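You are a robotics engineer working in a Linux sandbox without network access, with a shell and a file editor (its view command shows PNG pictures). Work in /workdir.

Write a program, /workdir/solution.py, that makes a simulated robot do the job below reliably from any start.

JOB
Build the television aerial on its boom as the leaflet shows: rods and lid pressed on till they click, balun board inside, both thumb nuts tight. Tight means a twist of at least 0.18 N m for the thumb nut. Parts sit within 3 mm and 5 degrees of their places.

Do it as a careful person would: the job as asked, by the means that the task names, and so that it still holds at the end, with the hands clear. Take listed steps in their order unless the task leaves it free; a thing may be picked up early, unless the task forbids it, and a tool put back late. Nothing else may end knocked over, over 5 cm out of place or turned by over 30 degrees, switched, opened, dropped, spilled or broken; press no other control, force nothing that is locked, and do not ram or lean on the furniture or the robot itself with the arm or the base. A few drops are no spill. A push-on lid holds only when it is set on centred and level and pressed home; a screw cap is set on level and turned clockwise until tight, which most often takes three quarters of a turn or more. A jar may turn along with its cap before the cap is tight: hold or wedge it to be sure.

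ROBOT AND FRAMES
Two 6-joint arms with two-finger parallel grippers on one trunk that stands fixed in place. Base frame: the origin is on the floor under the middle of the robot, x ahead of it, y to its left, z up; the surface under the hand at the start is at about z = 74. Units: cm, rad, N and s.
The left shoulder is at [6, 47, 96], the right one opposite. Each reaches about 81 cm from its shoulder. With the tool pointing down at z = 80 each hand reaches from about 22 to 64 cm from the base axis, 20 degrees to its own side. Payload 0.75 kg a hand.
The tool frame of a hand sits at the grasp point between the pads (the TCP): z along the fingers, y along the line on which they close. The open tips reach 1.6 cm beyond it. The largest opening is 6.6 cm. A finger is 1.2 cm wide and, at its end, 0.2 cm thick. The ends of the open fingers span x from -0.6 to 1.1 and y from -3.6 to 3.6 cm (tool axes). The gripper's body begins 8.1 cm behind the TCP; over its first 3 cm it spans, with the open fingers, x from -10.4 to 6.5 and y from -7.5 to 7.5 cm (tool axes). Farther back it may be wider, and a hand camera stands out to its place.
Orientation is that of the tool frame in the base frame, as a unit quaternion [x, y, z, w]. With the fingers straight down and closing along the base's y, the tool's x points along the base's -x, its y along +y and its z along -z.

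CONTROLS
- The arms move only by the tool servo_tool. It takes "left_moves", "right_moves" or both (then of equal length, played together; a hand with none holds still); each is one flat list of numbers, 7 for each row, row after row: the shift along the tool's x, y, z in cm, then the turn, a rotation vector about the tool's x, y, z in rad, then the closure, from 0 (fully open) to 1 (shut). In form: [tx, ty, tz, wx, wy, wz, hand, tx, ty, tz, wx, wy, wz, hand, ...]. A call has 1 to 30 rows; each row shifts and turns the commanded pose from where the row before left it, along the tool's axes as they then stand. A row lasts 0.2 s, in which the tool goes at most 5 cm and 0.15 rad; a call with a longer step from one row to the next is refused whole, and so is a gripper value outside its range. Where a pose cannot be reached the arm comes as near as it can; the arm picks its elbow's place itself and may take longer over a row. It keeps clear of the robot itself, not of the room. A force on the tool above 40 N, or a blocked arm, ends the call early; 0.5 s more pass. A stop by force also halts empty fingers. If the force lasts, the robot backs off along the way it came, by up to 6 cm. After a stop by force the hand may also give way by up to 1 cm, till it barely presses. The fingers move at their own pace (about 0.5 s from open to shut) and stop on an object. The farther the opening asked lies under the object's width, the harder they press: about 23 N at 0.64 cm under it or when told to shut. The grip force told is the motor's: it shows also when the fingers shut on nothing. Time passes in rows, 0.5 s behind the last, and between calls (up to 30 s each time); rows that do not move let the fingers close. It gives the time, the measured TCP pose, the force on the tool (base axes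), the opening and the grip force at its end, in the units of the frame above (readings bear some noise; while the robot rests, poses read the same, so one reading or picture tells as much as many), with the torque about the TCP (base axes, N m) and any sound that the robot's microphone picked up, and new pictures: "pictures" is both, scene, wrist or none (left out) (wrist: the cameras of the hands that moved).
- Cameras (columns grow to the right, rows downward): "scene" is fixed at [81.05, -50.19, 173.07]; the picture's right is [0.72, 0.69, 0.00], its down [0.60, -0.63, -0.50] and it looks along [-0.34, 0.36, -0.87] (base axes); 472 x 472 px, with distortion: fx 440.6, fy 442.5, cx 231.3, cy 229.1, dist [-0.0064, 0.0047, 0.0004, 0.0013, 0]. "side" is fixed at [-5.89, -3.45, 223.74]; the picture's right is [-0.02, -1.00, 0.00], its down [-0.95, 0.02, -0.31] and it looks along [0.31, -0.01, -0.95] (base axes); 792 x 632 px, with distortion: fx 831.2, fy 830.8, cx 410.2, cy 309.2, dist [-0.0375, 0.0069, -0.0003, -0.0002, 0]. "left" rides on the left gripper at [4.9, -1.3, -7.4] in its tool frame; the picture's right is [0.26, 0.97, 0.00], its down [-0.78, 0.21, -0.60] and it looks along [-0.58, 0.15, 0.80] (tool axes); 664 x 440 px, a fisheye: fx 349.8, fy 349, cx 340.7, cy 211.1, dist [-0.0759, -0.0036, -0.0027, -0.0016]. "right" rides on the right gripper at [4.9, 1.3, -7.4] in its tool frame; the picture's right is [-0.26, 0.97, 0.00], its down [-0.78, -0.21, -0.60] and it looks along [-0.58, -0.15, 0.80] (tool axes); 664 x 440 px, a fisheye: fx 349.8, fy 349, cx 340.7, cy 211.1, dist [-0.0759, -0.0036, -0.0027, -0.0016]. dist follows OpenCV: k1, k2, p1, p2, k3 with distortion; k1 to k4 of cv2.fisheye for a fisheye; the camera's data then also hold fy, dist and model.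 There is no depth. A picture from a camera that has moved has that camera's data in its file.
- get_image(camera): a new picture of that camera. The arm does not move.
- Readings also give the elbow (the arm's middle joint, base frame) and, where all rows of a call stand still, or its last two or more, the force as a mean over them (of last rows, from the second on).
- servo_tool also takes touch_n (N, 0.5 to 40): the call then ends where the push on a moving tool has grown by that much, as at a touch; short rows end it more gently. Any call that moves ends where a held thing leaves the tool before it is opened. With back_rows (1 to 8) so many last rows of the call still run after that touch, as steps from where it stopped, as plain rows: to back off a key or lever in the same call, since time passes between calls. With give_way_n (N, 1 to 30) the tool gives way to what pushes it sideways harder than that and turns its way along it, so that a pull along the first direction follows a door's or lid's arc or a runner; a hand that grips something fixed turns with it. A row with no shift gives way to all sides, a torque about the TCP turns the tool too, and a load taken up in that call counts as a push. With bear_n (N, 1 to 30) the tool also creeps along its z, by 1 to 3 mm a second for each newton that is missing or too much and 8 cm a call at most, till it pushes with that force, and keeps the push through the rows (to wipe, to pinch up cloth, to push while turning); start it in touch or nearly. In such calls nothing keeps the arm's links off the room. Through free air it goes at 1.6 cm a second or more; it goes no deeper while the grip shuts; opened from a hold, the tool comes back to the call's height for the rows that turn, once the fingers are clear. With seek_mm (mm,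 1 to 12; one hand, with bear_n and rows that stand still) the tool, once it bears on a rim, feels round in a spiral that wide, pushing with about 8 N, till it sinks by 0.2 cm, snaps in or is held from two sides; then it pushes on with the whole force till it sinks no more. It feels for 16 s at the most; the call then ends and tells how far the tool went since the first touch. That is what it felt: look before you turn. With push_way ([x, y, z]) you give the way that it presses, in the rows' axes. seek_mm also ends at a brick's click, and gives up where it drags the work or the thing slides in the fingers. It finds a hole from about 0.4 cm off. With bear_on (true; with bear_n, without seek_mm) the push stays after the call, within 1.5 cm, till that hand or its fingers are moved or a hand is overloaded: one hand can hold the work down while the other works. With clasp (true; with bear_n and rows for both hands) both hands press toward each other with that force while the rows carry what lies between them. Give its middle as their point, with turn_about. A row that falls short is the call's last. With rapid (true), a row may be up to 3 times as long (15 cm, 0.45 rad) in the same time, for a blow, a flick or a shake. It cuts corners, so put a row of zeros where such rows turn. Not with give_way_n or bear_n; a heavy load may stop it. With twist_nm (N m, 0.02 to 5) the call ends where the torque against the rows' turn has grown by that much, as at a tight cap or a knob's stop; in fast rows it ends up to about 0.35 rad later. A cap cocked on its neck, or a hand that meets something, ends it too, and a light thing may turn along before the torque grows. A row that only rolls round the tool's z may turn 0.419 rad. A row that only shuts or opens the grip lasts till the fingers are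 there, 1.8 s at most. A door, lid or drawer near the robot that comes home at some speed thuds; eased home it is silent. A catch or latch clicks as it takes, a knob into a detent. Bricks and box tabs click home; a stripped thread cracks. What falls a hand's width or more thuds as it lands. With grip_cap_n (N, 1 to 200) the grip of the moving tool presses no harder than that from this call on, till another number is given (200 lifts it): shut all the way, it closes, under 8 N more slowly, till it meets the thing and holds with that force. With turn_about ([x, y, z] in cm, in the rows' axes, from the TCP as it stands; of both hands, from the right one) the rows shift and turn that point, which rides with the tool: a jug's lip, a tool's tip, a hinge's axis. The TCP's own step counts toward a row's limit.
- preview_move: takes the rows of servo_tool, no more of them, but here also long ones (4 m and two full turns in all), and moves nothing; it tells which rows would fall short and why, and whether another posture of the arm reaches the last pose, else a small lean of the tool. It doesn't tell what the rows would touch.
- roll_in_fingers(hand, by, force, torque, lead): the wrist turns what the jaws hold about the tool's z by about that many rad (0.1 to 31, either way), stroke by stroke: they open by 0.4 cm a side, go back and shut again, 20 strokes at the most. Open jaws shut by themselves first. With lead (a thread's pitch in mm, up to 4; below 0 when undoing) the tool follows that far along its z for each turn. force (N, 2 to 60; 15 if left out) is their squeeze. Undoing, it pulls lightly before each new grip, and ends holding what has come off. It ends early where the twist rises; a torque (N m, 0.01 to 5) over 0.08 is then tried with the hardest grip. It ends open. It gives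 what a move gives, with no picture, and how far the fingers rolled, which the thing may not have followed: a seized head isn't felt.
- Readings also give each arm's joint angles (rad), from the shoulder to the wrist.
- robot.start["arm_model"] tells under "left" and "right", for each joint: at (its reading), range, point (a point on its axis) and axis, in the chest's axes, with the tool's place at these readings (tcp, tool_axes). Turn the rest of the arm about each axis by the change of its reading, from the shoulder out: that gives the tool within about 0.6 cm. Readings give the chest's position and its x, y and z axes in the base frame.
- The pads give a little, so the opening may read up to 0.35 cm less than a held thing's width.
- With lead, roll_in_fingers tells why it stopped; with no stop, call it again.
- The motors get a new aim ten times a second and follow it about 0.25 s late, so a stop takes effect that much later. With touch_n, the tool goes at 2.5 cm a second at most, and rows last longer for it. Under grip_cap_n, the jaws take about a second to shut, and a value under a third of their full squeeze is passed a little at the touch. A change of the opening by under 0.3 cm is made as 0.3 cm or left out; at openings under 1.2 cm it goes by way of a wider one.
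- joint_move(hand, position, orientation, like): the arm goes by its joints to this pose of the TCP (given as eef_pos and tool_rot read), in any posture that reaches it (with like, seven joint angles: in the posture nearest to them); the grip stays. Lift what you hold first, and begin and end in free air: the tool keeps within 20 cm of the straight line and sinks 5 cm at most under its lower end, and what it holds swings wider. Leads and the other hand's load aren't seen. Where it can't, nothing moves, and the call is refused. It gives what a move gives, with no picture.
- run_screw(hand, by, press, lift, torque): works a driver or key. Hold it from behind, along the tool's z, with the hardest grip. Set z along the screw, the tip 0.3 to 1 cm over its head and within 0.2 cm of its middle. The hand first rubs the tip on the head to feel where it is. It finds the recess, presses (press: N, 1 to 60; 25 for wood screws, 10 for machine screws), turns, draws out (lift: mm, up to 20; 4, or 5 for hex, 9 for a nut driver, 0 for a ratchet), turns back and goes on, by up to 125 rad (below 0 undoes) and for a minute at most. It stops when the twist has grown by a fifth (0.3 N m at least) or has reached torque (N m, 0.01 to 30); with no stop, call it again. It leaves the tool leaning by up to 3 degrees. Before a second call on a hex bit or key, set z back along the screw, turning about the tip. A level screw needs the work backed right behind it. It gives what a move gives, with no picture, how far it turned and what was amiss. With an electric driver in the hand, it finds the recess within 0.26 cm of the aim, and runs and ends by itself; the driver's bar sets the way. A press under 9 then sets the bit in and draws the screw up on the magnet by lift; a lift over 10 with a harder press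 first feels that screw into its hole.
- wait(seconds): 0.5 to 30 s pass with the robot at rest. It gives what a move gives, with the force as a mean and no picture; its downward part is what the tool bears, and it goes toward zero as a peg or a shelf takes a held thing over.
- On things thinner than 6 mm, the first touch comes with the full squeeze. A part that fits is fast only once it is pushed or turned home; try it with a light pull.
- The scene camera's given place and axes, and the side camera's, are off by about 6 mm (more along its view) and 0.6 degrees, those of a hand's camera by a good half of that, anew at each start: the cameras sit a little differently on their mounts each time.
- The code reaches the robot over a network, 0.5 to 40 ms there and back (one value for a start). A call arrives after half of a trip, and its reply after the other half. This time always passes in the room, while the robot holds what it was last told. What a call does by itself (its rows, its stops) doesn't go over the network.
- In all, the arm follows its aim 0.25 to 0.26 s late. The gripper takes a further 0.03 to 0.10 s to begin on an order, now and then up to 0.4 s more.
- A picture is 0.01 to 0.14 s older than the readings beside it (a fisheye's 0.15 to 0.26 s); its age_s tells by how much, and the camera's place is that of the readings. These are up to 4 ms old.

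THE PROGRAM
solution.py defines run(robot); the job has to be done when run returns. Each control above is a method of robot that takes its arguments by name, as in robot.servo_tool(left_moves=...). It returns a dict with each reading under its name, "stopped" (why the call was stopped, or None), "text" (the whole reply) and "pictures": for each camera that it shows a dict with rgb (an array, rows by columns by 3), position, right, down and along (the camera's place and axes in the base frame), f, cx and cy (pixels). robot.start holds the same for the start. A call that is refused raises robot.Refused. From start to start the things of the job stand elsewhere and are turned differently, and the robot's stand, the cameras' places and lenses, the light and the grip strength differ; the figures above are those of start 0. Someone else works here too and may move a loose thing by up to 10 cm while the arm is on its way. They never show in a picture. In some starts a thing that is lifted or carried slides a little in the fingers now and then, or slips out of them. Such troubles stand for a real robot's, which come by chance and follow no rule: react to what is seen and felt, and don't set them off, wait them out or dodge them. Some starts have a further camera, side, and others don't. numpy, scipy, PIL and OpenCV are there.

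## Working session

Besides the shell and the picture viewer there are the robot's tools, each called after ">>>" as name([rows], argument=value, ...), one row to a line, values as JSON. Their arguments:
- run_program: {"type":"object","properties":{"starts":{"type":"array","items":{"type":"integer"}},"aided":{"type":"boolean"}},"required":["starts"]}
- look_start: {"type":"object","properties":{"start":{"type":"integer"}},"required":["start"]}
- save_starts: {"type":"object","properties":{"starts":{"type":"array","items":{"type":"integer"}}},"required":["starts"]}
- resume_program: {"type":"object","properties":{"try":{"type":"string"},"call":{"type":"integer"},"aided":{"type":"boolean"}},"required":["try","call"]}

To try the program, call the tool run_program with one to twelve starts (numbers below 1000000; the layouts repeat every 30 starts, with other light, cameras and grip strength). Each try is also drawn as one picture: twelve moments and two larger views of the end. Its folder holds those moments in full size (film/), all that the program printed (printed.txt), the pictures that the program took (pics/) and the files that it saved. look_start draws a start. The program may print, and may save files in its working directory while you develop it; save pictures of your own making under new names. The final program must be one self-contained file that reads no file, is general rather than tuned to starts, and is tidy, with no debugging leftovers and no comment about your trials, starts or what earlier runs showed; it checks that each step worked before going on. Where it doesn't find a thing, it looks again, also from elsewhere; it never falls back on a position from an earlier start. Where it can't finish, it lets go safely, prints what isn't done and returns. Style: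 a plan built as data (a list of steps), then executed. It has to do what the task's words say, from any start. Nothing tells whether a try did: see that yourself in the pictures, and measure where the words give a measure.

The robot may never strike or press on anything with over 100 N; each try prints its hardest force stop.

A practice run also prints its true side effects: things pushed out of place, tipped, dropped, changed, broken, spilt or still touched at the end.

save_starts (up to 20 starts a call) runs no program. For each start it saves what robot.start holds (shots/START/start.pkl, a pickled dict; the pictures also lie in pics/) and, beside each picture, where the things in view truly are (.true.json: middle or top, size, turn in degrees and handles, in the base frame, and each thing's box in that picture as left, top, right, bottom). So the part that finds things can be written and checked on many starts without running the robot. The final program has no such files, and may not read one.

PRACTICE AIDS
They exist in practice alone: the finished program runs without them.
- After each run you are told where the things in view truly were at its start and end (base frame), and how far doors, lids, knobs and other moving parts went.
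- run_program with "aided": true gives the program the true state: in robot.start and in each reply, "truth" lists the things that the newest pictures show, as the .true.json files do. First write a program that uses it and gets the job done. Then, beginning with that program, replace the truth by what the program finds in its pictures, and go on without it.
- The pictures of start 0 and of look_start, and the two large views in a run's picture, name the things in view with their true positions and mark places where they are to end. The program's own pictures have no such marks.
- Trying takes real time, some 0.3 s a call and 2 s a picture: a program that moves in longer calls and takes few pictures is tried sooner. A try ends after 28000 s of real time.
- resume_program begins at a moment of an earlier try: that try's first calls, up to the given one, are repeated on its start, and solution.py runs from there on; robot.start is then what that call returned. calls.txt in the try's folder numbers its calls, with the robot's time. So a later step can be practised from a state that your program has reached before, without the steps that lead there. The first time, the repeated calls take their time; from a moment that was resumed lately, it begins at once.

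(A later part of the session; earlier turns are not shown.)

```bash
cd /workdir && cat src/f_arm.py
```

```text
# ---------------------------------------------------------------------- arms

UPPER_ARM, FOREARM, HAND_LENGTH = np.array([6.0, 0, 30]), 30.0, 19.97
JOINT_LOW = np.array([-2.0, -1.5, 0.5, -2.9, 0.25, -2.95])
JOINT_HIGH = np.array([2.0, 1.2, 2.9, 2.9, 2.12, 2.95])

# An arm's errors: its stand (shift, turn), its joints' zeros, their give under load, its camera's seat,
# and a rest at the tool that only holds near the present posture.
STAND, ZEROS, GIVE, SEAT, DRIFT = (slice(6 * k, 6 * k + 6) for k in range(5))
ERROR_SPREAD = np.r_[1.5, 1.5, 0.7, np.r_[0.5, 0.5, 1.0, 1.5, 1.5, 1.5, 4, 4, 4, 0, 0.1, 0.2, 0.6, 0.6, 0] * DEG,
                     0.2, 0.2, 0.4, np.full(3, 0.25 * DEG), np.full(3, 0.09), np.full(3, 0.18 * DEG)]
# A joint rests off its command by its sag (rad for each N m) and by friction against the way that it came (rad).
SAG, FRICTION = 1e-3 * np.array([0, 3.0, 3.2, 10, 12, 0]), 1e-3 * np.array([4.2, 11, 6.5, 1.5, 1.5, 3])
COMPLIANCE = 1e-3 * np.array([3.5, 3.8, 3.5, 11, 11.5, 0])
LEVERS = np.array([50.0, 50, 35, 20, 20, 10])
FULL_SPEED = 4.4


def postures_between(a, b, step):
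    """From after a up to b, so that the hand goes about so many cm from one to the next."""
    return np.linspace(a, b, int(norm((b - a) * LEVERS) / step) + 2)[1:]


class Kinematics:
    """An arm's joints and poses, as it reads them and as they truly are."""

    def __init__(self, start, side):
        self.side, self.sign = side, -1 if side == 'left' else 1
        self.shoulder = np.add(start['chest position'], start['arm_model'][side]['point'][1])
        self.mount = inv(self.read_pose(start)) @ camera_pose(start['pictures'][side])
        self.error, self.doubt = np.zeros(len(ERROR_SPREAD)), np.diag(ERROR_SPREAD ** 2)

    def read_pose(self, reply):
        return pose(reply[self.side + '_eef_pos'], Rotation.from_quat(reply[self.side + '_tool_rot']).as_matrix())

    def links(self, q):
        """The frames after each joint; the last one lies at the grasp point."""
        q = np.moveaxis(q, -1, 0)
        moves = [(self.shoulder, self.sign * Z), (0 * Z, Y), (UPPER_ARM, Y), (FOREARM * Z, self.sign * Z),
                 (0 * Z, Y), (HAND_LENGTH * Z, self.sign * Z)]
        return list(itertools.accumulate((shifted(turn(axis, a), p) for (p, axis), a in zip(moves, q)), np.matmul))

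    def forward(self, q):
        return self.links(q)[-1]

    def inverse(self, T):
        """The joints for a pose, elbow up; NaN where it lies out of reach."""
        wrist = T[..., :3, 3] - HAND_LENGTH * T[..., :3, 2] - self.shoulder
        heading, out, up = np.arctan2(wrist[..., 1], wrist[..., 0]), norm(wrist[..., :2]), wrist[..., 2]
        length, crook, far = norm(UPPER_ARM), np.arctan2(UPPER_ARM[0], UPPER_ARM[2]), norm(wrist)
        cosine = (length ** 2 + far ** 2 - FOREARM ** 2) / (2 * length * far)
        upper = np.arctan2(out, up) - np.arccos(np.minimum(cosine, 1))
        fore = np.arctan2(out - length * np.sin(upper), up - length * np.cos(upper))
        M = (turn(Y, -fore) @ turn(Z, -heading) @ T)[..., :3, :3]
        q = np.stack([self.sign * heading, upper - crook, fore - upper + crook,
                      self.sign * np.arctan2(M[..., 1, 2], M[..., 0, 2]), np.arccos(np.clip(M[..., 2, 2], -1, 1)),
                      self.sign * np.arctan2(M[..., 2, 1], -M[..., 2, 0])], axis=-1)
        return np.where(cosine[..., None] > 1, np.nan, q)

    @staticmethod
    def loads(q):
        """Roughly, the torque of the arm's own weight on each joint (N m)."""
        _, upper, elbow, roll, pitch, _ = np.moveaxis(q, -1, 0)
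        out, up = np.sin(upper + elbow), np.cos(upper + elbow)
        at_elbow = 3.4 * out + 0.66 * (out * np.cos(pitch) + up * np.sin(pitch) * np.cos(roll))
        at_roll = -0.66 * out * np.sin(pitch) * np.sin(roll)
        at_pitch = 0.66 * (up * np.sin(pitch) + out * np.cos(pitch) * np.cos(roll))
        return np.stack([0 * out, at_elbow + 6.2 * np.sin(upper + 0.2), at_elbow, at_roll, at_pitch, 0 * out], axis=-1)

    def stand(self, error):
        return pose(self.shoulder) @ exp6(error[..., STAND]) @ pose(-self.shoulder)

    def tool_at(self, q, error=None):
        """Where the tool truly is when the joints read q."""
        e = self.error if error is None else error
        return self.stand(e) @ self.forward(q + e[..., ZEROS] + e[..., GIVE] * self.loads(q)) @ exp6(e[..., DRIFT])

    def camera_at(self, q, error=None):
        e = self.error if error is None else error
        return self.tool_at(q, e) @ self.mount @ exp6(e[..., SEAT])

    def joints_for(self, T):
        """The readings at which the tool truly is at T; NaN where that is beyond a joint's range."""
        true = self.inverse(inv(self.stand(self.error)) @ T @ inv(exp6(self.error[DRIFT])))
        q = true - self.error[ZEROS]
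        q = q - self.error[GIVE] * self.loads(q)
        fits = ((q > JOINT_LOW) & (q < JOINT_HIGH)).all(-1, keepdims=True)
        return np.where(fits, q, np.nan)

    def camera_slope(self, q):
        """How the camera's pose changes with each of the errors."""
        nudged = self.camera_at(q, self.error + 1e-4 * np.eye(len(self.error)))
        return log6(inv(self.camera_at(q)) @ nudged).T / 1e-4

    def learn(self, slope, expected, seen, left):
        """Kalman step: a pose with this slope and expected covariance was seen off by so much, with what is left."""
        gain = self.doubt @ slope.T @ np.linalg.inv(expected)
        self.error = self.error + gain @ seen
        self.doubt = self.doubt - gain @ (expected - left) @ gain.T

    def forget(self, travel):
        """Lets the local rest fade as the arm moves on."""
        keep = np.ones(len(self.error))
        keep[DRIFT] = np.exp(-0.1 - travel / 25)
        self.error = self.error * keep
        self.doubt = self.doubt * np.outer(keep, keep) + np.diag((1 - keep ** 2) * ERROR_SPREAD ** 2)

    @property
    def seat(self):
        """The camera's pose in the tool's frame."""
        return self.mount @ exp6(self.error[SEAT])


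class Arm(Kinematics):
    """Moves an arm whose joints trail their command by friction."""

    def __init__(self, robot, side):
        super().__init__(robot.start, side)
        self.robot, self.closure, self.bias, self.in_step, self.clicked = robot, 0.0, np.zeros((2, 6)), False, False
        self.take(robot.start)
        self.command = self.q.copy()

    def take(self, reply):
        def own(name):
            return np.array(reply[f'{self.side}_{name}'])

        self.q = 0.6 * np.delete(own('joint angles'), 2) + 0.4 * self.inverse(self.read_pose(reply))
        self.reply, self.width, self.force, self.torque = reply, own('width'), own('ft_force'), own('wrist_torque')
        self.twist = abs(self.torque @ self.read_pose(reply)[:3, 2])
        self.clicked |= any(sound in str(reply.get('heard')) for sound in ('snap', 'click'))
        return reply

    @property
    def tool(self):
        return self.tool_at(self.q)

    def trail(self, q, way):
        """How far the joints rest from their command after moving this way."""
        return SAG * self.loads(q) - way * FRICTION + np.where(way > 0, *self.bias) * np.abs(way)

    def lose_step(self):
        """Notes that the robot has moved the command on its own."""
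        self.command, self.in_step = self.q - self.trail(self.q, np.zeros(6)), False

    def regain_step(self):
        """Sets the command to a known pose; the hand must be in free air."""
        if not self.in_step:
            command = self.q - self.trail(self.q, np.zeros(6))
            T = self.forward(command)
            self.take(self.robot.joint_move(hand=self.side, position=T[:3, 3].tolist(),
                                            orientation=Rotation.from_matrix(T[:3, :3]).as_quat().tolist(),
                                            like=np.insert(self.q, 2, 0).tolist()))
            self.command, self.in_step = command, True

    def servo(self, steps, **options):
        rows = np.column_stack([steps, np.full(len(steps), self.closure)])
        return self.take(self.robot.servo_tool(**{self.side + '_moves': rows.ravel().tolist()}, **options))

    def stand_still(self, rows=1, **options):
        return self.servo(np.zeros((rows, 6)), **options)

    def set_opening(self, width, **options):
        self.closure = float(np.clip(1 - width / OPENING, 0, 1))
        return self.stand_still(**options)

    def roll(self, by, pace=0.4, **options):
        """Turns the last joint alone, about the tool's z; False where a stop came first."""
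        rows = int(abs(by) / pace) + 1
        if self.servo(np.tile(np.r_[0, 0, 0, Z * by / rows], (rows, 1)), **options)['stopped']:
            self.lose_step()
            return False
        self.command = self.command + np.r_[0, 0, 0, Z * by * self.sign]
        return True

    def play(self, commands, **options):
        """Sends the command through these postures, in steps no longer than a row may be."""
        knots = np.vstack([self.command, commands])
        far, turned = gap(self.forward(knots[:-1]), self.forward(knots[1:]))
        parts = np.maximum(np.ceil(np.maximum(far / 4.85, turned / 0.143)), 1).astype(int)
        poses = self.forward(np.vstack([knots[:1]] + [np.linspace(a, b, n + 1)[1:] for a, b, n in zip(knots, knots[1:], parts)]))
        steps = log6(inv(poses[:-1]) @ poses[1:])
        for first in range(0, len(steps), 30):
            reply = self.servo(steps[first:first + 30], **options)
            if reply['stopped'] or 'out of reach' in reply['text']:
                self.lose_step()
                return False
        self.command = knots[-1]
        return True

    def follow(self, postures, speed=FULL_SPEED, slack=0.03, **options):
        """Goes through the postures, easing in and out, with the command ahead of each joint by its friction.

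        The speed, in cm a row, is a number or a function of the postures. The waist is left at ease, so that it does not
        creep, where it would move the hand by less than the slack."""
        knots = np.vstack([self.q, postures])
        fine = np.vstack([knots[:1]] + [postures_between(a, b, 2.5) for a, b in zip(knots, knots[1:])])
        far, turned = gap(self.forward(fine[:-1]), self.forward(fine[1:]))
        if callable(speed):
            gone = np.cumsum(far + 10 * turned)
            speed = (speed(fine[1:]) + 0.5 * np.abs(gone - gone[:, None])).min(1)
        along = np.r_[0, np.cumsum(np.maximum(far / speed, turned / np.minimum(speed / 15, 0.13)) + 1e-9)]
        rows = np.arange(int(np.ceil(along[-1] + (2 if along[-1] > 1 else 0))))
        pace = np.minimum(np.minimum((rows + 1) / 2, (rows[::-1] + 0.5) / 2), 1)
        path = np.column_stack([np.interp(np.cumsum(pace) / pace.sum() * along[-1], along, joint) for joint in fine.T])
        driven, way, commands = np.ptp(knots, axis=0) * LEVERS > np.r_[slack, np.full(5, 0.03)], np.zeros(6), []
        for a, b in zip(np.vstack([self.q, path]), path):
            way = np.where(driven & (np.abs(b - a) > 1e-6), np.sign(b - a), way)
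            commands.append(np.where(way, b - self.trail(b, way), np.r_[self.q[0], self.command[1:]]))
        travel = norm(np.ptp(knots, axis=0) * LEVERS)
        self.forget(travel)
        self.bias, self.way = self.bias * np.exp(-travel / 60), way
        return self.play(commands, **options)

    def line(self, T, speed=1.2, **options):
        """Takes the tool straight to T."""
        steps = max(1, int(gap(self.tool, T)[0] / 1.5))
        postures = self.joints_for(blend(self.tool, T, np.arange(1, steps + 1) / steps))
        return not np.isnan(postures).any() and self.follow(postures, speed, **options)

    def press(self, T, force, point, rows=2):
        """Leans on the work with this force, straight down at a point of the tool, which is at T."""
        goal = self.joints_for(T)
        heights = carry(self.forward(goal + 1e-4 * np.eye(7, 6)), point)[:, 2]
        levers = (heights[:6] - heights[6]) / 1e-4 / 100
        sinking = self.joints_for(raised(T, -0.1)) - goal
        way = np.sign(sinking) * (np.abs(sinking) * LEVERS > 0.03)
        command = goal - self.trail(goal, way) - COMPLIANCE * levers * force
        return not np.isnan(command).any() and self.play(np.vstack([np.linspace(self.command, command, rows + 1)[1:], command, command]))

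    def settle(self, T, within=0.12, tries=3):
        """Nudges the joints till the tool rests at T, and learns their friction from it."""
        for _ in range(tries):
            goal, (far, turned) = self.joints_for(T), gap(self.tool, T)
            if np.isnan(goal).any() or far < within and turned < 0.2 * within:
                break
            off = np.abs(goal - self.q) * LEVERS
            if not self.follow([np.where(off < max(0.4 * within, 0.25 * off.max()), self.q, goal)]):
                return False
            surprise = np.clip(self.q - self.command - self.trail(self.q, self.way), -0.006, 0.006)
            self.bias += np.array([1, 1, 1, 0.4, 0.4, 0.6]) * 0.8 * surprise * [self.way > 0, self.way < 0]
        return gap(self.tool, T)[0] < 4 * within
```

```bash
cd /workdir && cat src/g_plan.py
```

```text
# ------------------------------------------------------- free room and routes

MOST_LEAN, LONGEST_REACH, MAP_SIZE = 62 * DEG, 59.9, (260, 140)
MARGINS = 3.8, 2.4, 1.2
# Where a carry may begin or end: the part's pose, the space around it, and the (arm, grasp) that holds it already.
End = namedtuple('End', 'T around hand', defaults=[None])
Hop = namedtuple('Hop', 'arm grasp source target')
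Chain = namedtuple('Chain', 'first hops cost')


def ground(p):
    """The height of the board or the table under points in the board's frame."""
    return np.where((np.abs(p[..., :2]) < BOARD_SIZE / 2).all(-1), 0, -BOARD_THICK)


class Space:
    """The room that the table, the board and the given things (shape, pose) leave."""

    def __init__(self, board, things):
        self.board, self.back = board, inv(board)
        self.cloud = np.vstack([carry(board, BOARD.edge)] + [carry(T, shape.cloud) for shape, T in things])

    def clearance(self, body, T, floor=True, most=1.5):
        p = carry(self.back @ T, body.corners)
        above = (p[:, 2] - ground(p)).min() + 0.15 if floor else most
        return min(above, body.clearance((self.cloud - T[:3, 3]) @ T[:3, :3], most))

    def arm_clearance(self, arm, q, T, width, most=1.5):
        hand, wrist = hand_solid(width), T[:3, 3] - HAND_LENGTH * T[:3, 2]
        room = self.clearance(hand, T, most=most)
        if wrist[2] < BOARD_TOP + 24:
            forearm, p = arm.links(q)[2][:3, 3] - wrist, self.cloud - wrist
            room = min(room, norm(p - np.outer(np.clip(p @ forearm / FOREARM ** 2, 0, 1), forearm)).min() - 4.5)
        if min(T[0, 3], wrist[0]) < 36 and T[2, 3] < 95:
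            room = min(room, ROBOT_BODY.clearance(np.vstack(carry(np.array([T, arm.forward(q)]), hand.cloud)), most + 1) - 0.8)
        return room

    def rooms(self, arm, q, T, width, load, most=1.5):
        """The room around the arm, and around its load (shape, pose in the tool's frame)."""
        return np.array([self.arm_clearance(arm, q, T, width, most),
                         self.clearance(load[0], T @ load[1], most=most) if load else most])

    def free(self, arm, q, need, width, load=None):
        """Whether the arm and its load have the needed room in all these postures."""
        if np.isnan(q).any():
            return False
        tools, need = arm.tool_at(q), np.broadcast_to(need, (len(q), 2))
        return all((self.rooms(arm, q[i], tools[i], width, load, max(*need[i], 0) + 0.1) > need[i]).all()
                   for i in sorted(range(len(q)), key=lambda i: (i + 2) % 5))

    def speeds(self, arm, width, load, q):
        """How fast (cm a row) these postures may be passed: the less room, the slower."""
        rooms = [self.rooms(arm, joints, T, width, load, 4).min() for joints, T in zip(q, arm.tool_at(q))]
        return np.clip(1.3 * np.array(rooms), 1.4, FULL_SPEED)

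    def ways_out(self, arm, T):
        home = unit((arm.shoulder - T[:3, 3]) * [1, 1, 0])
        return [unit(way) for way in (Z + 0.15 * home, Z - 2 * T[:3, 2], Z + home, Z - X, 0.4 * Z - X, 0.4 * Z + X)]

    def way_out(self, arm, T, width, load=None):
        """A direction in which the tool can leave this pose, or None."""
        steps = np.array([[1], [2], [4], [6.5], [9], [12]])
        need = np.minimum(self.rooms(arm, arm.joints_for(T), T, width, load), 0.35) + 0.07 * (steps - 1.2)
        return next((way for way in self.ways_out(arm, T)
                     if self.free(arm, arm.joints_for(shifted(T, steps * way)), need, width, load)), None)

    def route(self, arm, start, end, width, load=None):
        """Postures that lead from one posture to another, with as wide a margin as can be had, and no higher than needed."""
        ends = [(q, arm.tool_at(q)) for q in (start, end)]
        tight = [(T, self.rooms(arm, q, T, width, load, MARGINS[0])) for q, T in ends]

        def clear(a, b, margin, cap, slope):
            """Whether the way from a to b keeps the margin, which near the route's ends may be as small as it is there."""
            if np.isnan([a, b]).any():
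                return False
            q, need = postures_between(a, b, 2.5), margin * np.array([1, 0.8])
            for T, room in tight:
                far, turned = gap(arm.tool_at(q), T)
                need = np.minimum(need, np.minimum(room, cap) - 0.1 + slope * np.maximum(far + 8 * turned - 1, 0)[:, None])
            return self.free(arm, q, need, width, load)

        def exits(q, T):
            """Straight ways out of a posture, by the height that they reach."""
            found = [(T[2, 3], [q])]
            for way in self.ways_out(arm, T):
                knots = [q]
                for step in arm.joints_for(shifted(T, np.outer(np.arange(3, 28, 3), way))):
                    if not clear(knots[-1], step, 1.1, 0.35, 0.07):
                        break
                    knots = knots + [step]
                    found.append((T[2, 3] + 3 * (len(knots) - 1) * way[2], knots))
            return found

        if clear(start, end, MARGINS[0], MARGINS[0], 0.3):
            return [end]
        pairs = sorted(itertools.product(*(exits(*e) for e in ends)),
                       key=lambda p: len(p[0][1]) + len(p[1][1]) + 0.25 * abs(p[0][0] - p[1][0]))
        for margin in MARGINS:
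            tried = Counter()
            for (za, out), (zb, back) in pairs:
                key = round(za / 3), round(zb / 3)
                tried[key] += 1
                if tried[key] < (2 if margin == MARGINS[0] else 4) and clear(out[-1], back[-1], margin, margin, 0.08 * margin):
                    return out[1:] + back[::-1]
        return None

    def sweep(self, arm, T, width):
        """How far the hand, at T, can roll back (negative) and forth without touching anything."""
        def limit(sense):
            angles = sense * np.arange(0.1, 2.45, 0.1)
            postures = arm.joints_for(T @ turn(Z, angles))
            return sense * 0.1 * next((k for k, q in enumerate(postures) if not self.free(arm, q[None], 0.25, width)), len(angles))

        return limit(-1), limit(1)

    @staticmethod
    def cells(p):
        """The index of points (board's frame) in a map of the work area."""
        return tuple(np.clip(p[..., k] / 0.5 + n / 2 + 0.5, 0, n - 1).astype(int) for k, n in enumerate(MAP_SIZE))

    def heights(self):
        p, heights = carry(self.back, self.cloud), np.zeros(MAP_SIZE, np.float32)
        np.maximum.at(heights, self.cells(p), p[:, 2])
        return cv2.dilate(heights, np.ones((3, 3), np.uint8))

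    def overhead(self, points, T):
        """How high the lowest of the points, carried by each pose, lies above whatever is under it."""
        p = carry((self.back @ T).astype(np.float32), points)
        return (p[..., 2] - self.heights[self.cells(p)]).min(-1)

    def open_places(self, kind, arms, near, count):
        """Poses in which the part could lie on the board, clear of things and well within reach, with their costs."""
        x, y = (a.ravel() for a in np.meshgrid(np.arange(-40.5, 41, 1.5), np.arange(-13.5, 13, 1.5)))
        grid = np.column_stack([x, y, 0 * x])
        lying = np.concatenate([kind.attitudes(rest, 15) for rest in kind.rests])
        distance = 0.5 * cv2.distanceTransform((self.heights < 0.3).astype(np.uint8), cv2.DIST_L2, 5)
        outline = carry(lying, kind.shape.cloud[np.unique((kind.shape.cloud / 2.5).round(), axis=0, return_index=True)[1]])
        room = distance[self.cells(grid[:, None, None] + outline)].min(-1)
        far = np.array([norm(carry(self.board, grid)[:, :2] - arm.shoulder[:2]) for arm in arms])
        cost = 0.4 * np.maximum(6.5 - distance[self.cells(grid)], 0) + 0.15 * np.maximum(far.min(0) - 52, 0)
        cost += 0.02 * norm(grid[:, None] - carry(self.back, near)).min(1) + 0.4 * (np.abs(y) > 12.5)
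        cost = cost + 100 * (room.max(1) < 1.3)
        places, costs = [np.zeros((0, 4, 4))], [[]]
        for k in range(count):
            i = (cost + (k % 3 > 0) * 0.3 * np.maximum(far.max(0) - 56, 0)).argmin()
            if cost[i] < 100:
                fits = room[i] >= 1.3
                places.append(self.board @ shifted(lying[fits], grid[i]))
                costs.append(cost[i] + 1.5 * ramp(room[i, fits], 3, 1.3))
                cost[norm(grid - grid[i]) < (2.9 if count < 50 else 2)] += 100
        return np.concatenate(places), np.concatenate(costs)


def strain(arm, T):
    """How awkward these tool poses are for the arm; infinite where it cannot take them."""
    q = arm.joints_for(T)
    reach = norm(T[..., :3, 3] - HAND_LENGTH * T[..., :3, 2] - arm.stand(arm.error)[:3] @ np.r_[arm.shoulder, 1])
    cost = 1.5 * (angle(T[..., :3, 2], -Z) / (45 * DEG)) ** 2 + 3 * ramp(reach, 55, 60) ** 2
    cost += 2 * ramp(np.minimum(q - JOINT_LOW, JOINT_HIGH - q).min(-1), 0.3, 0) + 0.1 * np.abs(q[..., 5])
    return np.where(np.isnan(cost) | (reach > LONGEST_REACH), np.inf, cost)


def swung(P, grasp, share=1):
    """The pose of a part that lay at P, once the fingers have turned it by this share of the grasp's skew."""
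    pinch = carry(P @ grasp.T, FINGERTIP)
    return shifted(turn(Z, share * grasp.skew) @ shifted(P, -pinch), pinch)


def makeshift_grasps(arms, kind, source, most):
    """The few best holds on a bare rod that can be had where the part lies."""
    P, found = source.T, []
    grasps = [g._replace(skew=skew * DEG, penalty=g.penalty + abs(skew) / 8) for g in kind.grasps
              if g.penalty >= MAKESHIFT and -(P @ g.T)[2, 2] > np.cos(MOST_LEAN)
              for skew in (range(-48, 49, 12) if abs((P @ g.T)[2, 1]) < 0.3 else [0])]
    if not grasps:
        return []
    tools = P @ np.array([g.T for g in grasps])
    pinches = carry(tools, FINGERTIP)
    tools = shifted(turn(Z, np.array([g.skew for g in grasps])) @ shifted(tools, -pinches), pinches)

    def fitting(grasp, T):
        """The grasp with an opening that passes the rod, where there is room for that and for the rod's swing."""
        for opening in (2.2, 3.0, 4.0) if grasp.skew else [grasp.opening]:
            if source.around.clearance(hand_solid(opening), T) < 0.2:
                return None
            if hand_solid(opening).clearance(carry(inv(T) @ P, kind.shape.cloud)) > (0.3 if grasp.skew else 0):
                swing = [swung(P, grasp, share) for share in (0.5, 1) if grasp.skew]
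                if all(source.around.clearance(kind.shape, raised(S, 0.1), floor=False) > 0.2 for S in swing):
                    return grasp._replace(opening=opening)
                return None

    for arm in arms:
        cost = strain(arm, tools) + [g.penalty for g in grasps]
        found += itertools.islice(filter(None, (fitting(grasps[i], tools[i]) for i in cost.argsort()[:np.isfinite(cost).sum()])), most)
    return found


def plan_hops(arms, kind, sources, goals, space, shunned=(), spots=24, budget=400):
    """The cheapest chain of carries that takes a part from one of the sources to one of the goals, or else just aside.

    In between, the part is set down on the board to be taken anew. Places and holds form a graph, whose links are
    checked for room only when a chain uses them."""
    ends, first, fixed = sources + goals, len(sources), len(sources) + len(goals)
    places, toll = space.open_places(kind, arms, np.array([end.T[:3, 3] for end in ends]), spots)
    places, toll = np.concatenate([[end.T for end in ends], places]), np.r_[np.zeros(fixed), toll / 2]
    is_goal = (np.arange(len(places)) >= first) & (np.arange(len(places)) < fixed)
    grasps = [g for g in kind.grasps if g.penalty < MAKESHIFT]
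    owner = [-1] * len(grasps)
    for k, source in enumerate(sources):
        grasps += [source.hand[1]] if source.hand else makeshift_grasps(arms, kind, source, spots // first)
        owner += [k] * (len(grasps) - len(owner))
    held, owner = np.array([g.T for g in grasps]), np.array(owner)
    limit = np.where(is_goal[:, None], [(g.lean or -1) * DEG for g in grasps], MOST_LEAN)
    allowed = -places[:, 2, :3] @ held[:, :3, 2].T > np.where(limit < 0, 2, np.cos(limit))
    for k, source in enumerate(sources):
        allowed[k] = (owner == k) | allowed[k] & (owner < 0) & (source.hand is None)
    at, by = np.nonzero(allowed)
    tools, keep = places[at] @ held[by], at < fixed
    for i in np.flatnonzero(owner[by] == at):
        tools[i] = swung(places[at[i]], grasps[by[i]]) @ held[by[i]]
    for opening in {g.opening for g in grasps}:
        these = np.array([g.opening == opening for g in grasps])[by]
        keep[these] |= space.overhead(hand_solid(opening).corners, tools[these]) > 0.04
    at, by, tools = at[keep], by[keep], tools[keep]
    base = 5 + toll[at] + np.array([g.penalty for g in grasps])[by] / 2
    cost = np.array([base + strain(arm, tools) * np.where(is_goal[at], 2, 1) for arm in arms])
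    if sources[0].hand:
        cost[:, at == 0] = [[5 if arm is sources[0].hand[0] else np.inf] for arm in arms]
    side, link = np.nonzero(np.isfinite(cost))
    size = len(places) + len(arms) * len(grasps)
    graph = csr_matrix((cost[side, link], (at[link], len(places) + side * len(grasps) + by[link])), shape=(size, size))

    def parts(node):
        k, g = divmod(node - len(places), len(grasps))
        return arms[k], grasps[g]

    def extra_cost(place, node):
        """What a link costs on top for want of room."""
        if place < first and sources[place].hand:
            return 0
        arm, grasp = parts(node)
        P = swung(places[place], grasp, place < first)
        T, load = P @ grasp.T, (kind.shape, inv(grasp.T))
        around = ends[place].around if place < fixed else space
        opening = min(grasp.opening, grasp.width + 0.8) if is_goal[place] else grasp.opening
        q = arm.joints_for(np.array([T, T @ pose(-2.5 * Z)]))
        if np.isnan(q).any() or not around.free(arm, q[1:], 0.25, opening):
            return np.inf
        room = around.arm_clearance(arm, q[0], T, opening)
        if room < 0.2 or place >= fixed and around.clearance(kind.shape, raised(P, 0.1), floor=False) < 0.8:
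            return np.inf
        if (around.way_out(arm, T @ pose(-2.5 * Z), opening) is None
                or around.way_out(arm, raised(T, kind.gates[0] + 0.4 if is_goal[place] else 0), grasp.width, load) is None):
            return np.inf
        return 4 * ramp(room, 0.5, 0.2) + 6 * sum(a is arm and max(gap(S, T)) < 0.5 for a, S in shunned)

    checked = set()
    for _ in range(budget):
        far, before, _ = dijkstra(graph, False, range(first), True, min_only=True, limit=200)
        targets = far[first:fixed if goals else len(places)]
        if not np.isfinite(targets).any():
            return None
        chain = [first + targets.argmin()]
        while chain[0] >= first:
            chain.insert(0, before[chain[0]])
        links = [(min(pair), max(pair)) for pair in zip(chain, chain[1:])]
        fresh = [link for link in sorted(links) if link not in checked]
        if not fresh:
            hops = [Hop(*parts(node), places[a], places[b]) for a, node, b in zip(chain[::2], chain[1::2], chain[2::2])]
            return Chain(chain[0], hops, far[chain[-1]])
        for link in fresh:
            checked.add(link)
            graph[link] += extra_cost(*link)
    return None


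def plan_harder(*problem, **options):
    return plan_hops(*problem, **options) or plan_hops(*problem, **options, spots=80, budget=800)
```

```bash
cd /workdir && cat src/j_work.py src/k_run.py
```

```text
# ------------------------------------------------------------------- the work

Step = namedtuple('Step', 'what kind seats fasten')
TIGHT, NUT_MOST_TURN, NUT_GRIP_HEIGHT, NUT_OPENING = 0.18, 56, 3.9, 3.3
PATIENCE = 26


class Builder:
    """Carries out the steps of a plan: looks, plans the carries, does the first one, and looks again."""

    def __init__(self, robot, plan):
        self.robot, self.plan = robot, plan
        self.arms = [Arm(robot, side) for side in ('left', 'right')]
        self.wanted = {kind: sum(len(step.seats) for step in plan if step.kind is kind) for kind in KINDS}
        self.bench, self.active, self.shunned = None, None, []
        self.held, self.hold, self.taken_at = None, None, None

    # Moving

    def park_pose(self, arm):
        return shifted(DOWN, [30, -arm.sign * 47, 105])

    def travel(self, arm, T, opening=None, space=None, first=()):
        """Takes the tool to T by a free route, which may begin with given postures; the other arm keeps away."""
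        if self.active not in (None, arm):
            self.park()
        self.active = arm
        space, end = space or self.bench.space(self.held), arm.joints_for(T)
        load = self.held and (self.held.kind.shape, self.hold)
        width = round(float(arm.width if opening is None else max(opening, 0)), 1)
        if np.isnan(end).any():
            raise Setback('out of reach')
        route = space.route(arm, first[-1] if len(first) else arm.q, end, width, load)
        if route is None:
            raise Setback('no free way')
        if not len(first):
            arm.regain_step()
        if opening is not None:
            arm.closure = 1 - opening / OPENING
        if not arm.follow(list(first) + route, functools.partial(space.speeds, arm, width, load)):
            raise Setback('stopped on the way')

    def park(self):
        if self.active:
            self.travel(self.active, self.park_pose(self.active))
            self.active = None

    # Finding the parts

    def survey(self):
        """Finds the board, learns each arm's errors from pictures of it, and finds the parts in the same pictures."""
        self.bench, views = Bench(self.robot.start['pictures']['scene']), []
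        for arm in self.arms[::-1]:
            self.travel(arm, self.park_pose(arm), OPENING, self.bench.sky)
            self.active = None
        for camera in ('scene', 'side'):
            if self.bench.certainty < 1 and camera in self.robot.start['pictures']:
                other = Bench(self.robot.get_image(camera=camera)['pictures'][camera])
                self.bench = max(self.bench, other, key=lambda bench: bench.certainty)
        for arm in self.arms:
            own = []
            for aside, ahead, heading, distance in SURVEY:
                T = self.bench.vantage(arm, carry(self.bench.board, [arm.sign * aside, ahead, 0]), heading, distance)
                if T is not None:
                    self.travel(arm, T, OPENING, self.bench.sky)
                    own.append(self.bench.picture(arm))
            self.bench.calibrate(arm, own)
            views += own
            self.travel(arm, self.park_pose(arm), OPENING, self.bench.sky)
            self.active = None
        self.seek_missing(views, self.bench.take_stock(views, self.missing()))

    def missing(self):
        short = {kind: n - sum(p.kind is kind for p in self.bench.parts) for kind, n in self.wanted.items()}
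        return {kind: n for kind, n in short.items() if n > 0}

    def seek_missing(self, views, hints, most=16):
        """Looks for parts that are unaccounted for: at the hinted places first, then wherever least has been seen."""
        bench = self.bench
        spots = np.array([(x, y, 0) for x in np.arange(-52, 53, 2) for y in np.arange(-21, 26, 2)], float)
        for shape, T in bench.fixtures:
            spots = spots[shape.depths(carry(inv(T) @ bench.board, spots + 0.5 * Z)).min(1) > 0.5]
        nearness = np.exp(-(norm(spots[:, None] - spots) / 8) ** 2)
        worth = 0.1 + 0.3 ** bench.sightings(views, spots)
        for _ in range(most):
            if not self.missing():
                return
            for rank, hint in enumerate(hints):
                worth += 10 / (1 + rank) * np.exp(-(norm(carry(bench.board, spots) - hint) / 7) ** 2)
            spot = spots[(nearness @ worth).argmax()]
            target, fresh = carry(bench.board, spot), []
            arm = min(self.arms, key=lambda a: norm(a.shoulder - target))
            for heading in (-20, 100):
                T = bench.vantage(arm, target, heading, 29)
                if T is not None:
                    self.travel(arm, T, OPENING, bench.sky if bench.sky.clearance(hand_solid(OPENING), arm.tool) > 1 else None)
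                    fresh.append(bench.look(arm))
            worth *= 0.3 ** bench.sightings(fresh, spots) * np.where(norm(spots - spot) < 6, 0.3, 1)
            hints = []
            if fresh:
                bench.take_stock(fresh, self.missing(), np.clip(spot[:2] + [[-20], [20]], *WORK_AREA))

    def clear_doubts(self):
        doubted = [p for p in self.bench.parts if p.doubted]
        self.bench.parts = [p for p in self.bench.parts if not p.doubted]
        self.seek_missing([], [p.T[:3, 3] for p in doubted])

    # Taking and setting down

    def pick(self, part, hop):
        arm, grasp, bench = hop.arm, hop.grasp, self.bench
        space, around, planned = bench.space(), bench.space(part), swung(part.T, grasp) @ grasp.T
        back = planned @ pose(-4.5 * Z)
        if not space.free(arm, arm.joints_for(back[None]), 0.6, grasp.opening):
            back = back @ pose(2 * Z)
        self.shunned.append((arm, planned))
        self.travel(arm, back, grasp.opening)
        if not bench.place_exactly(part, bench.look(arm)):
            self.shunned.pop()
            raise Setback(f'the {part.kind.name} is not where it lay')
        T = swung(part.T, grasp) @ grasp.T
        far, turned = gap(planned, T)
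        if far > 1.5 or turned > 12 * DEG or not around.free(arm, arm.joints_for(T[None]), 0.05, grasp.opening):
            raise Setback(f'the {part.kind.name} lies differently')
        short = T @ pose(-2.0 * Z)
        if arm.line(short, 2) and arm.settle(short, 0.15, 2) and arm.line(T) and arm.settle(T, tries=4):
            if grasp.skew:
                arm.set_opening(0, grip_cap_n=6)
            arm.set_opening(0, grip_cap_n=200)
            if abs(arm.width - grasp.width + 0.1) < 0.35:
                self.held, self.taken_at = part, T
                self.hold = inv(grasp.T @ exp6(log6(inv(T) @ arm.tool) * [1, 0, 1, 0, 1, 0]))
                self.shunned.pop()
                return
        self.let_go(arm, grasp.opening)
        raise Setback(f'missed the {part.kind.name}')

    def carry_over(self, arm, target, offset):
        """Lifts the held part and brings it near the target; looks at how it is held and where the hand truly is."""
        part, space = self.held, self.bench.space(self.held)
        way = space.way_out(arm, arm.tool, round(float(arm.width), 1), (part.kind.shape, self.hold))
        lift = arm.joints_for(shifted(arm.tool, np.outer([1, 2], Z if way is None else way)))
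        self.travel(arm, shifted(target @ inv(self.hold), offset), first=lift[~np.isnan(lift[:, 0])] if arm.in_step else ())
        return self.check_hold(arm)

    def check_hold(self, arm):
        """Looks at the held part; False where it seems to be there but cannot be made out."""
        part = self.held
        if arm.width < 0.3:
            raise Setback(f'the {part.kind.name} has slipped out')
        view = self.bench.picture(arm)
        find = self.bench.find_hold(arm, view, part.kind, self.hold)
        self.hold = find.T if find else self.hold
        part.T = arm.tool @ self.hold
        self.bench.look(arm, view, part)
        return bool(find)

    def let_go(self, arm, opening):
        """Opens the fingers and draws them back."""
        arm.set_opening(opening)
        self.held = None
        arm.line(arm.tool @ pose(-2.5 * Z), 1.5)

    def aim(self, arm, target, opening):
        """The tool's pose that puts the held part, as it is held now, at the target."""
        T = target @ inv(self.hold)
        if not self.bench.space(self.held).free(arm, arm.joints_for(T[None]), 0, opening):
            raise Setback(f'the {self.held.kind.name} has slid too far in the fingers')
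        return T

    def set_down(self, part, hop):
        arm, space = hop.arm, self.bench.space(part)
        way = space.way_out(arm, hop.target @ hop.grasp.T, hop.grasp.width, (part.kind.shape, self.hold))
        offset = 2 * (Z if way is None else way)
        self.carry_over(arm, hop.target, offset)
        T = self.aim(arm, hop.target, hop.grasp.opening)
        if gap(arm.tool, shifted(T, offset))[1] > 4 * DEG:
            arm.line(shifted(T, offset))
        if not (arm.line(raised(T, 0.05)) and arm.settle(T, 0.15, 2)):
            raise Setback(f'could not set the {part.kind.name} down')
        part.T = shifted(hop.target, ((arm.tool @ self.hold)[:3, 3] - hop.target[:3, 3]) * [1, 1, 0])
        part.vetted = False
        self.let_go(arm, hop.grasp.opening)

    def move(self, part, hop):
        self.pick(part, hop)
        self.set_down(part, hop)

    def empty_hand(self, plainly):
        """After a setback: sets down what the hand holds, if need be back where it was taken, or notes that it is lost."""
        arm, part = self.active, self.held
        if arm.width > 0.3 and not plainly:
            self.check_hold(arm)
            width, space = round(float(arm.width) + 0.1, 1), self.bench.space(part)
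            source = End(part.T, None, (arm, Grasp(inv(self.hold), width, min(width + 1.2, OPENING), 0, None)))
            goals = [End(T, space) for step in self.plan if step.kind is part.kind for T in self.open_seats(step)]
            chain = plan_hops(self.arms, part.kind, [source], goals, space) or plan_harder(self.arms, part.kind, [source], [], space)
            if chain:
                return self.set_down(part, chain.hops[0])
        if arm.width > 0.3:
            self.travel(arm, raised(self.taken_at, 3))
            sunk = BOARD_TOP - carry(self.taken_at @ self.hold, part.kind.shape.corners)[:, 2].min()
            arm.line(raised(self.taken_at, np.clip(sunk, 0.2, 1.5)), 0.8)
        part.T, part.doubted = arm.tool @ self.hold, True
        self.let_go(arm, min(max(arm.width, 2) + 1.2, OPENING))

    # Fitting

    def height(self, arm, seat):
        return (arm.tool @ self.hold)[2, 3] - seat[2, 3]

    def pass_gate(self, arm, T, seat, gate):
        """Lines the held part up just above where it may catch, and lets it down past there, feeling round if it does."""
        above, below = raised(T, gate + 0.3), raised(T, gate - 0.55)

        def through():
            return self.height(arm, seat) < gate - 0.3

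        for radius in (0.15, 0.25):
            if through() or not (arm.line(above) and arm.settle(above, 0.06, 5)):
                break
            print('above', mm(log6(inv(seat) @ arm.tool @ self.hold)))
            arm.line(below, 0.4, slack=0.13)
            print('below', mm(log6(inv(seat) @ arm.tool @ self.hold)), arm.force)
            if not through():
                circle = carry(turn(Z, np.arange(9) * np.pi / 4), radius * X)
                arm.follow(arm.joints_for(shifted(below, np.vstack([circle, 0 * X]))), 0.8 * radius)
                print('felt', mm(log6(inv(seat) @ arm.tool @ self.hold)), arm.force)
        return through()

    def lower(self, arm, seat, gates):
        """Lets the held part down past these heights over its seat; where it catches, looks again and tries anew."""
        for attempt in range(3):
            if attempt and not self.check_hold(arm):
                break
            T = self.aim(arm, seat, round(float(arm.width) + 0.6, 1))
            if all(self.pass_gate(arm, T, seat, gate) for gate in gates):
                return T
            self.back_off(arm, seat)
        raise Setback(f'the {self.held.kind.name} does not go on')

    def back_off(self, arm, seat):
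        arm.line(raised(arm.tool, self.held.kind.gates[0] + 1 - self.height(arm, seat)), 0.8)

    def lean_on(self, arm, T, seat, force):
        arm.press(raised(T, self.height(arm, seat) - 0.1), force, self.hold[:3, 3])
        print('press', force, mm(log6(inv(seat) @ arm.tool @ self.hold)), arm.reply[arm.side + '_mean force'])

    def press_on(self, arm, seat):
        """Presses the part on till it clicks."""
        arm.clicked = False
        T = self.lower(arm, seat, self.held.kind.gates)
        if self.height(arm, seat) > 0.3:
            arm.line(raised(T, 0.1), 0.5)
        for force in (6, 14, 20, 27, 34):
            self.lean_on(arm, T, seat, force)
            if arm.clicked:
                return arm.press(arm.tool, 0, self.hold[:3, 3])
        self.back_off(arm, seat)
        raise Setback(f'the {self.held.kind.name} does not click')

    def rest_on(self, arm, seat):
        """Lets the part down till its seat bears it."""
        T = self.lower(arm, seat, self.held.kind.gates)
        arm.line(raised(T, 0.05), 0.5)
        self.lean_on(arm, T, seat, 2)
        if self.height(arm, seat) > 0.3:
            self.back_off(arm, seat)
            raise Setback(f'the {self.held.kind.name} does not go home')

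    def screw_on(self, arm, seat):
        """Starts the nut on its stud, and turns it down stroke by stroke till it is tight."""
        grip = frame(carry(seat, NUT_GRIP_HEIGHT * Z), (seat @ inv(self.hold))[:3, 1], -Z)
        back, forth = self.bench.space(self.held).sweep(arm, grip, NUT_OPENING)
        print('sweep', back, forth)
        turns = [seat @ turn(Z, -a) for a in (np.clip(forth - 1.2, back, 0), min(forth, 1.2))]
        self.lower(arm, turns[0], NUT.gates)
        for S in turns:
            self.lean_on(arm, S @ inv(self.hold), seat, 2)
        begin, idle = grip @ turn(Z, back), [0.08]
        for _ in range(3):
            if not self.spin_down(arm, begin, forth - back, idle):
                break
            if self.tighten(arm, begin, forth - back, np.median(idle)):
                return
        self.back_off(arm, seat)
        raise Setback('the thumb nut does not get tight')

    @staticmethod
    def regrip(arm, begin, centre):
        """Lets go of the nut, rolls back to where a stroke begins, and takes it anew."""
        arm.set_opening(NUT_OPENING)
        arm.regain_step()
        arm.roll(arm.sign * (arm.joints_for(begin)[5] - arm.command[5]))
        if centre:
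            arm.settle(begin, 0.08, 4)
        arm.set_opening(0)

    def spin_down(self, arm, begin, stroke, idle):
        """Turns the nut till it meets its seat, and notes the twist that the joint reads while it runs free."""
        for turned in np.arange(0, NUT_MOST_TURN, max(stroke, 0.5)):
            self.regrip(arm, begin, not turned)
            if not arm.roll(stroke, 0.4 if turned + stroke < 27 else 0.2, twist_nm=0.1):
                print('stroke stop', turned, arm.twist, np.round(idle, 2), arm.reply['stopped'])
                return True
            idle.append(arm.twist)
        return False

    def tighten(self, arm, begin, stroke, idle):
        """Turns on in small steps till the twist is well over the mark, or the fingers slip with enough of it."""
        self.regrip(arm, begin, True)
        twists = []
        for _ in range(min(16, int(stroke / 0.05))):
            arm.roll(0.05)
            twists.append(arm.twist - idle)
            if sum(twists[-2:]) / 2 > TIGHT + 0.11:
                break
        print('twists', idle, np.round(twists, 2), arm.width)
        return sum(twists[-3:]) / 3 > TIGHT + 0.03

    def fit_on(self, part, hop, fasten):
        """Takes the part, fastens it on its seat, and checks that it has stayed there."""
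        arm, seat, name = hop.arm, hop.target, part.kind.name
        self.pick(part, hop)
        self.shunned.append((arm, seat @ hop.grasp.T))
        if not self.carry_over(arm, seat, (part.kind.gates[0] + 1) * Z):
            raise Setback(f'cannot make out how the {name} is held')
        fasten(self, arm, seat)
        part.T = seat
        self.let_go(arm, min(hop.grasp.width + 0.8, OPENING))
        find = self.bench.find_on_seat(part, self.bench.look(arm, held=part), seat)
        print('FITTED', mm(log6(inv(seat) @ find.T)), find[1:])
        if find.fill < 0.3:
            part.doubted = True
            raise Setback(f'the {name} has not stayed in its place')
        far, turned = gap(seat @ pose(part.kind.shape.centre), find.T @ pose(part.kind.shape.centre))
        if fasten is Builder.rest_on and convincing(find) and (far > 0.35 or turned > 5 * DEG):
            part.T = find.T
            raise Setback(f'the {name} sits askew')
        part.fitted = True
        self.shunned.pop()

    # Steps

    def seats(self, step):
        return [self.bench.board @ pose(seat) for seat in step.seats]

    def open_seats(self, step):
        return [T for T in self.seats(step)
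                if not any(p.fitted and p.kind is step.kind and gap(p.T, T)[0] < 1 for p in self.bench.parts)]

    def early_hop(self, part):
        """A carry that the part needs now, because the aerial would stand in the way by the time of its turn; or None."""
        bench, kind = self.bench, part.kind
        last = max(k for k, step in enumerate(self.plan) if step.kind is kind)
        built = [(step.kind.shape, T) for step in self.plan[:last] for T in self.seats(step)]
        seats = self.open_seats(self.plan[last])
        goals = [End(T, Space(bench.board, bench.fixtures + built)) for T in seats]
        built += [(kind.shape, T) for T in self.seats(self.plan[last]) if len(seats) > 1]
        gone = [p for p in bench.loose() if p.kind not in [step.kind for step in self.plan[last + 1:]]]
        then = bench.space(part, *gone, more=built)
        late = plan_hops(self.arms, kind, [End(part.T, then)], goals, then)
        if late and late.cost < 11.5 * len(late.hops) + 3:
            return None
        early = plan_harder(self.arms, kind, [End(part.T, bench.space(part))], goals, bench.space(part, more=built), self.shunned)
        return early.hops[0] if early and len(early.hops) > 1 and (not late or early.cost < late.cost - 3) else None

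    def look_ahead(self):
        """Moves the loose parts that would get out of reach to where they can be had later."""
        def distance(part):
            return abs(carry(inv(self.bench.board), part.T[:3, 3])[1])

        for part in sorted(self.bench.loose(), key=distance, reverse=True):
            if not part.vetted:
                hop = self.early_hop(part)
                if hop:
                    self.move(part, hop)
                part.vetted = True

    def best_chain(self, step, *ignored):
        bench, loose = self.bench, self.bench.loose(step.kind)
        space = bench.space(*ignored)
        return loose and (plan_hops if ignored else plan_harder)(
            self.arms, step.kind, [End(p.T, bench.space(p, *ignored)) for p in loose],
            [End(T, space) for T in self.open_seats(step)], space, self.shunned)

    def make_room(self, step):
        """Moves aside a part that keeps the hands from the step's parts, their seats or a place in between."""
        bench = self.bench
        spots = np.array([T[:3, 3] for T in [p.T for p in bench.loose(step.kind)] + self.open_seats(step)])
        others = [p for p in bench.loose() if p.kind is not step.kind]
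        for part in sorted(others, key=lambda p: norm(carry(p.T, p.kind.shape.cloud)[:, None] - spots).min()):
            chain = self.best_chain(step, part)
            if chain:
                needed = [thing for hop in chain.hops for T in (hop.source, hop.target)
                          for thing in ((step.kind.shape, T), (hand_solid(hop.grasp.opening), T @ hop.grasp.T))]
                source = End(part.T, bench.space(part))
                aside = plan_harder(self.arms, part.kind, [source], [], bench.space(more=needed), self.shunned)
                if aside:
                    self.move(part, aside.hops[0])
                    part.vetted = True
                    return
        for part in bench.loose(step.kind):
            part.doubted = True
        raise Setback(f'no way to bring a {step.kind.name} to its place')

    def advance(self, step):
        """Does the first carry of the best chain that brings one more of the step's parts to its seat."""
        chain = self.best_chain(step)
        if not chain:
            return self.make_room(step)
        part, hop = self.bench.loose(step.kind)[chain.first], chain.hops[0]
        if len(chain.hops) > 1:
            self.move(part, hop)
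            part.vetted = True
        else:
            self.fit_on(part, hop, step.fasten)

    def complete(self, step):
        """Works at a step till all its seats are filled, or till too many carries and setbacks have come without a gain."""
        effort, stuck = Counter(), 0
        while (left := len(self.open_seats(step))) and effort[left] < PATIENCE:
            effort[left] += 1
            try:
                if self.held:
                    stuck += 1
                    self.empty_hand(plainly=stuck > 2)
                stuck = 0
                self.clear_doubts()
                self.look_ahead()
                self.advance(step)
            except Setback as setback:
                print(f'{step.what}: {setback}')
                effort[left] += 1
        return not left

    def withdraw(self):
        """Lets go of whatever is held, and takes the hands clear."""
        for last_resort in (False, True):
            try:
                if self.held and last_resort:
                    self.active.line(raised(self.active.tool, BOARD_TOP + 3 - self.active.tool[2, 3]), 0.5, touch_n=10)
                    self.let_go(self.active, OPENING)
                elif self.held:
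                    self.empty_hand(plainly=True)
                return self.park()
            except Setback as setback:
                print(f'withdrawing: {setback}')
        self.active.line(raised(self.active.tool, 12))


PLAN = [
    Step('press on the four short rods', SHORT_ROD, [(x, 0, 7.4) for x in HOLES[:4]], Builder.press_on),
    Step('press on the four long rods', LONG_ROD, [(x, 0, 7.4) for x in HOLES[4:]], Builder.press_on),
    Step('set the dipole on its stud', DIPOLE, [(12.5, 0, 7.5)], Builder.rest_on),
    Step("tighten the dipole's thumb nut", NUT, [(STUDS[0], 0, 9.3)], Builder.screw_on),
    Step('lay the balun board in', BALUN, [(12.5, 0, 9.25)], Builder.rest_on),
    Step('press on the lid', LID, [(12.5, 0, 9.6)], Builder.press_on),
    Step('set the reflector on its stud', REFLECTOR, [(21.4, 0, 3.4)], Builder.rest_on),
    Step("tighten the reflector's thumb nut", NUT, [(STUDS[1], 0, 9.3)], Builder.screw_on),
]


def run(robot):
    builder = Builder(robot, PLAN)
    builder.survey()
    for number, step in enumerate(PLAN):
        if not builder.complete(step):
            print('Not done:', '; '.join(left.what for left in PLAN[number:]))
            break
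    builder.withdraw()
```

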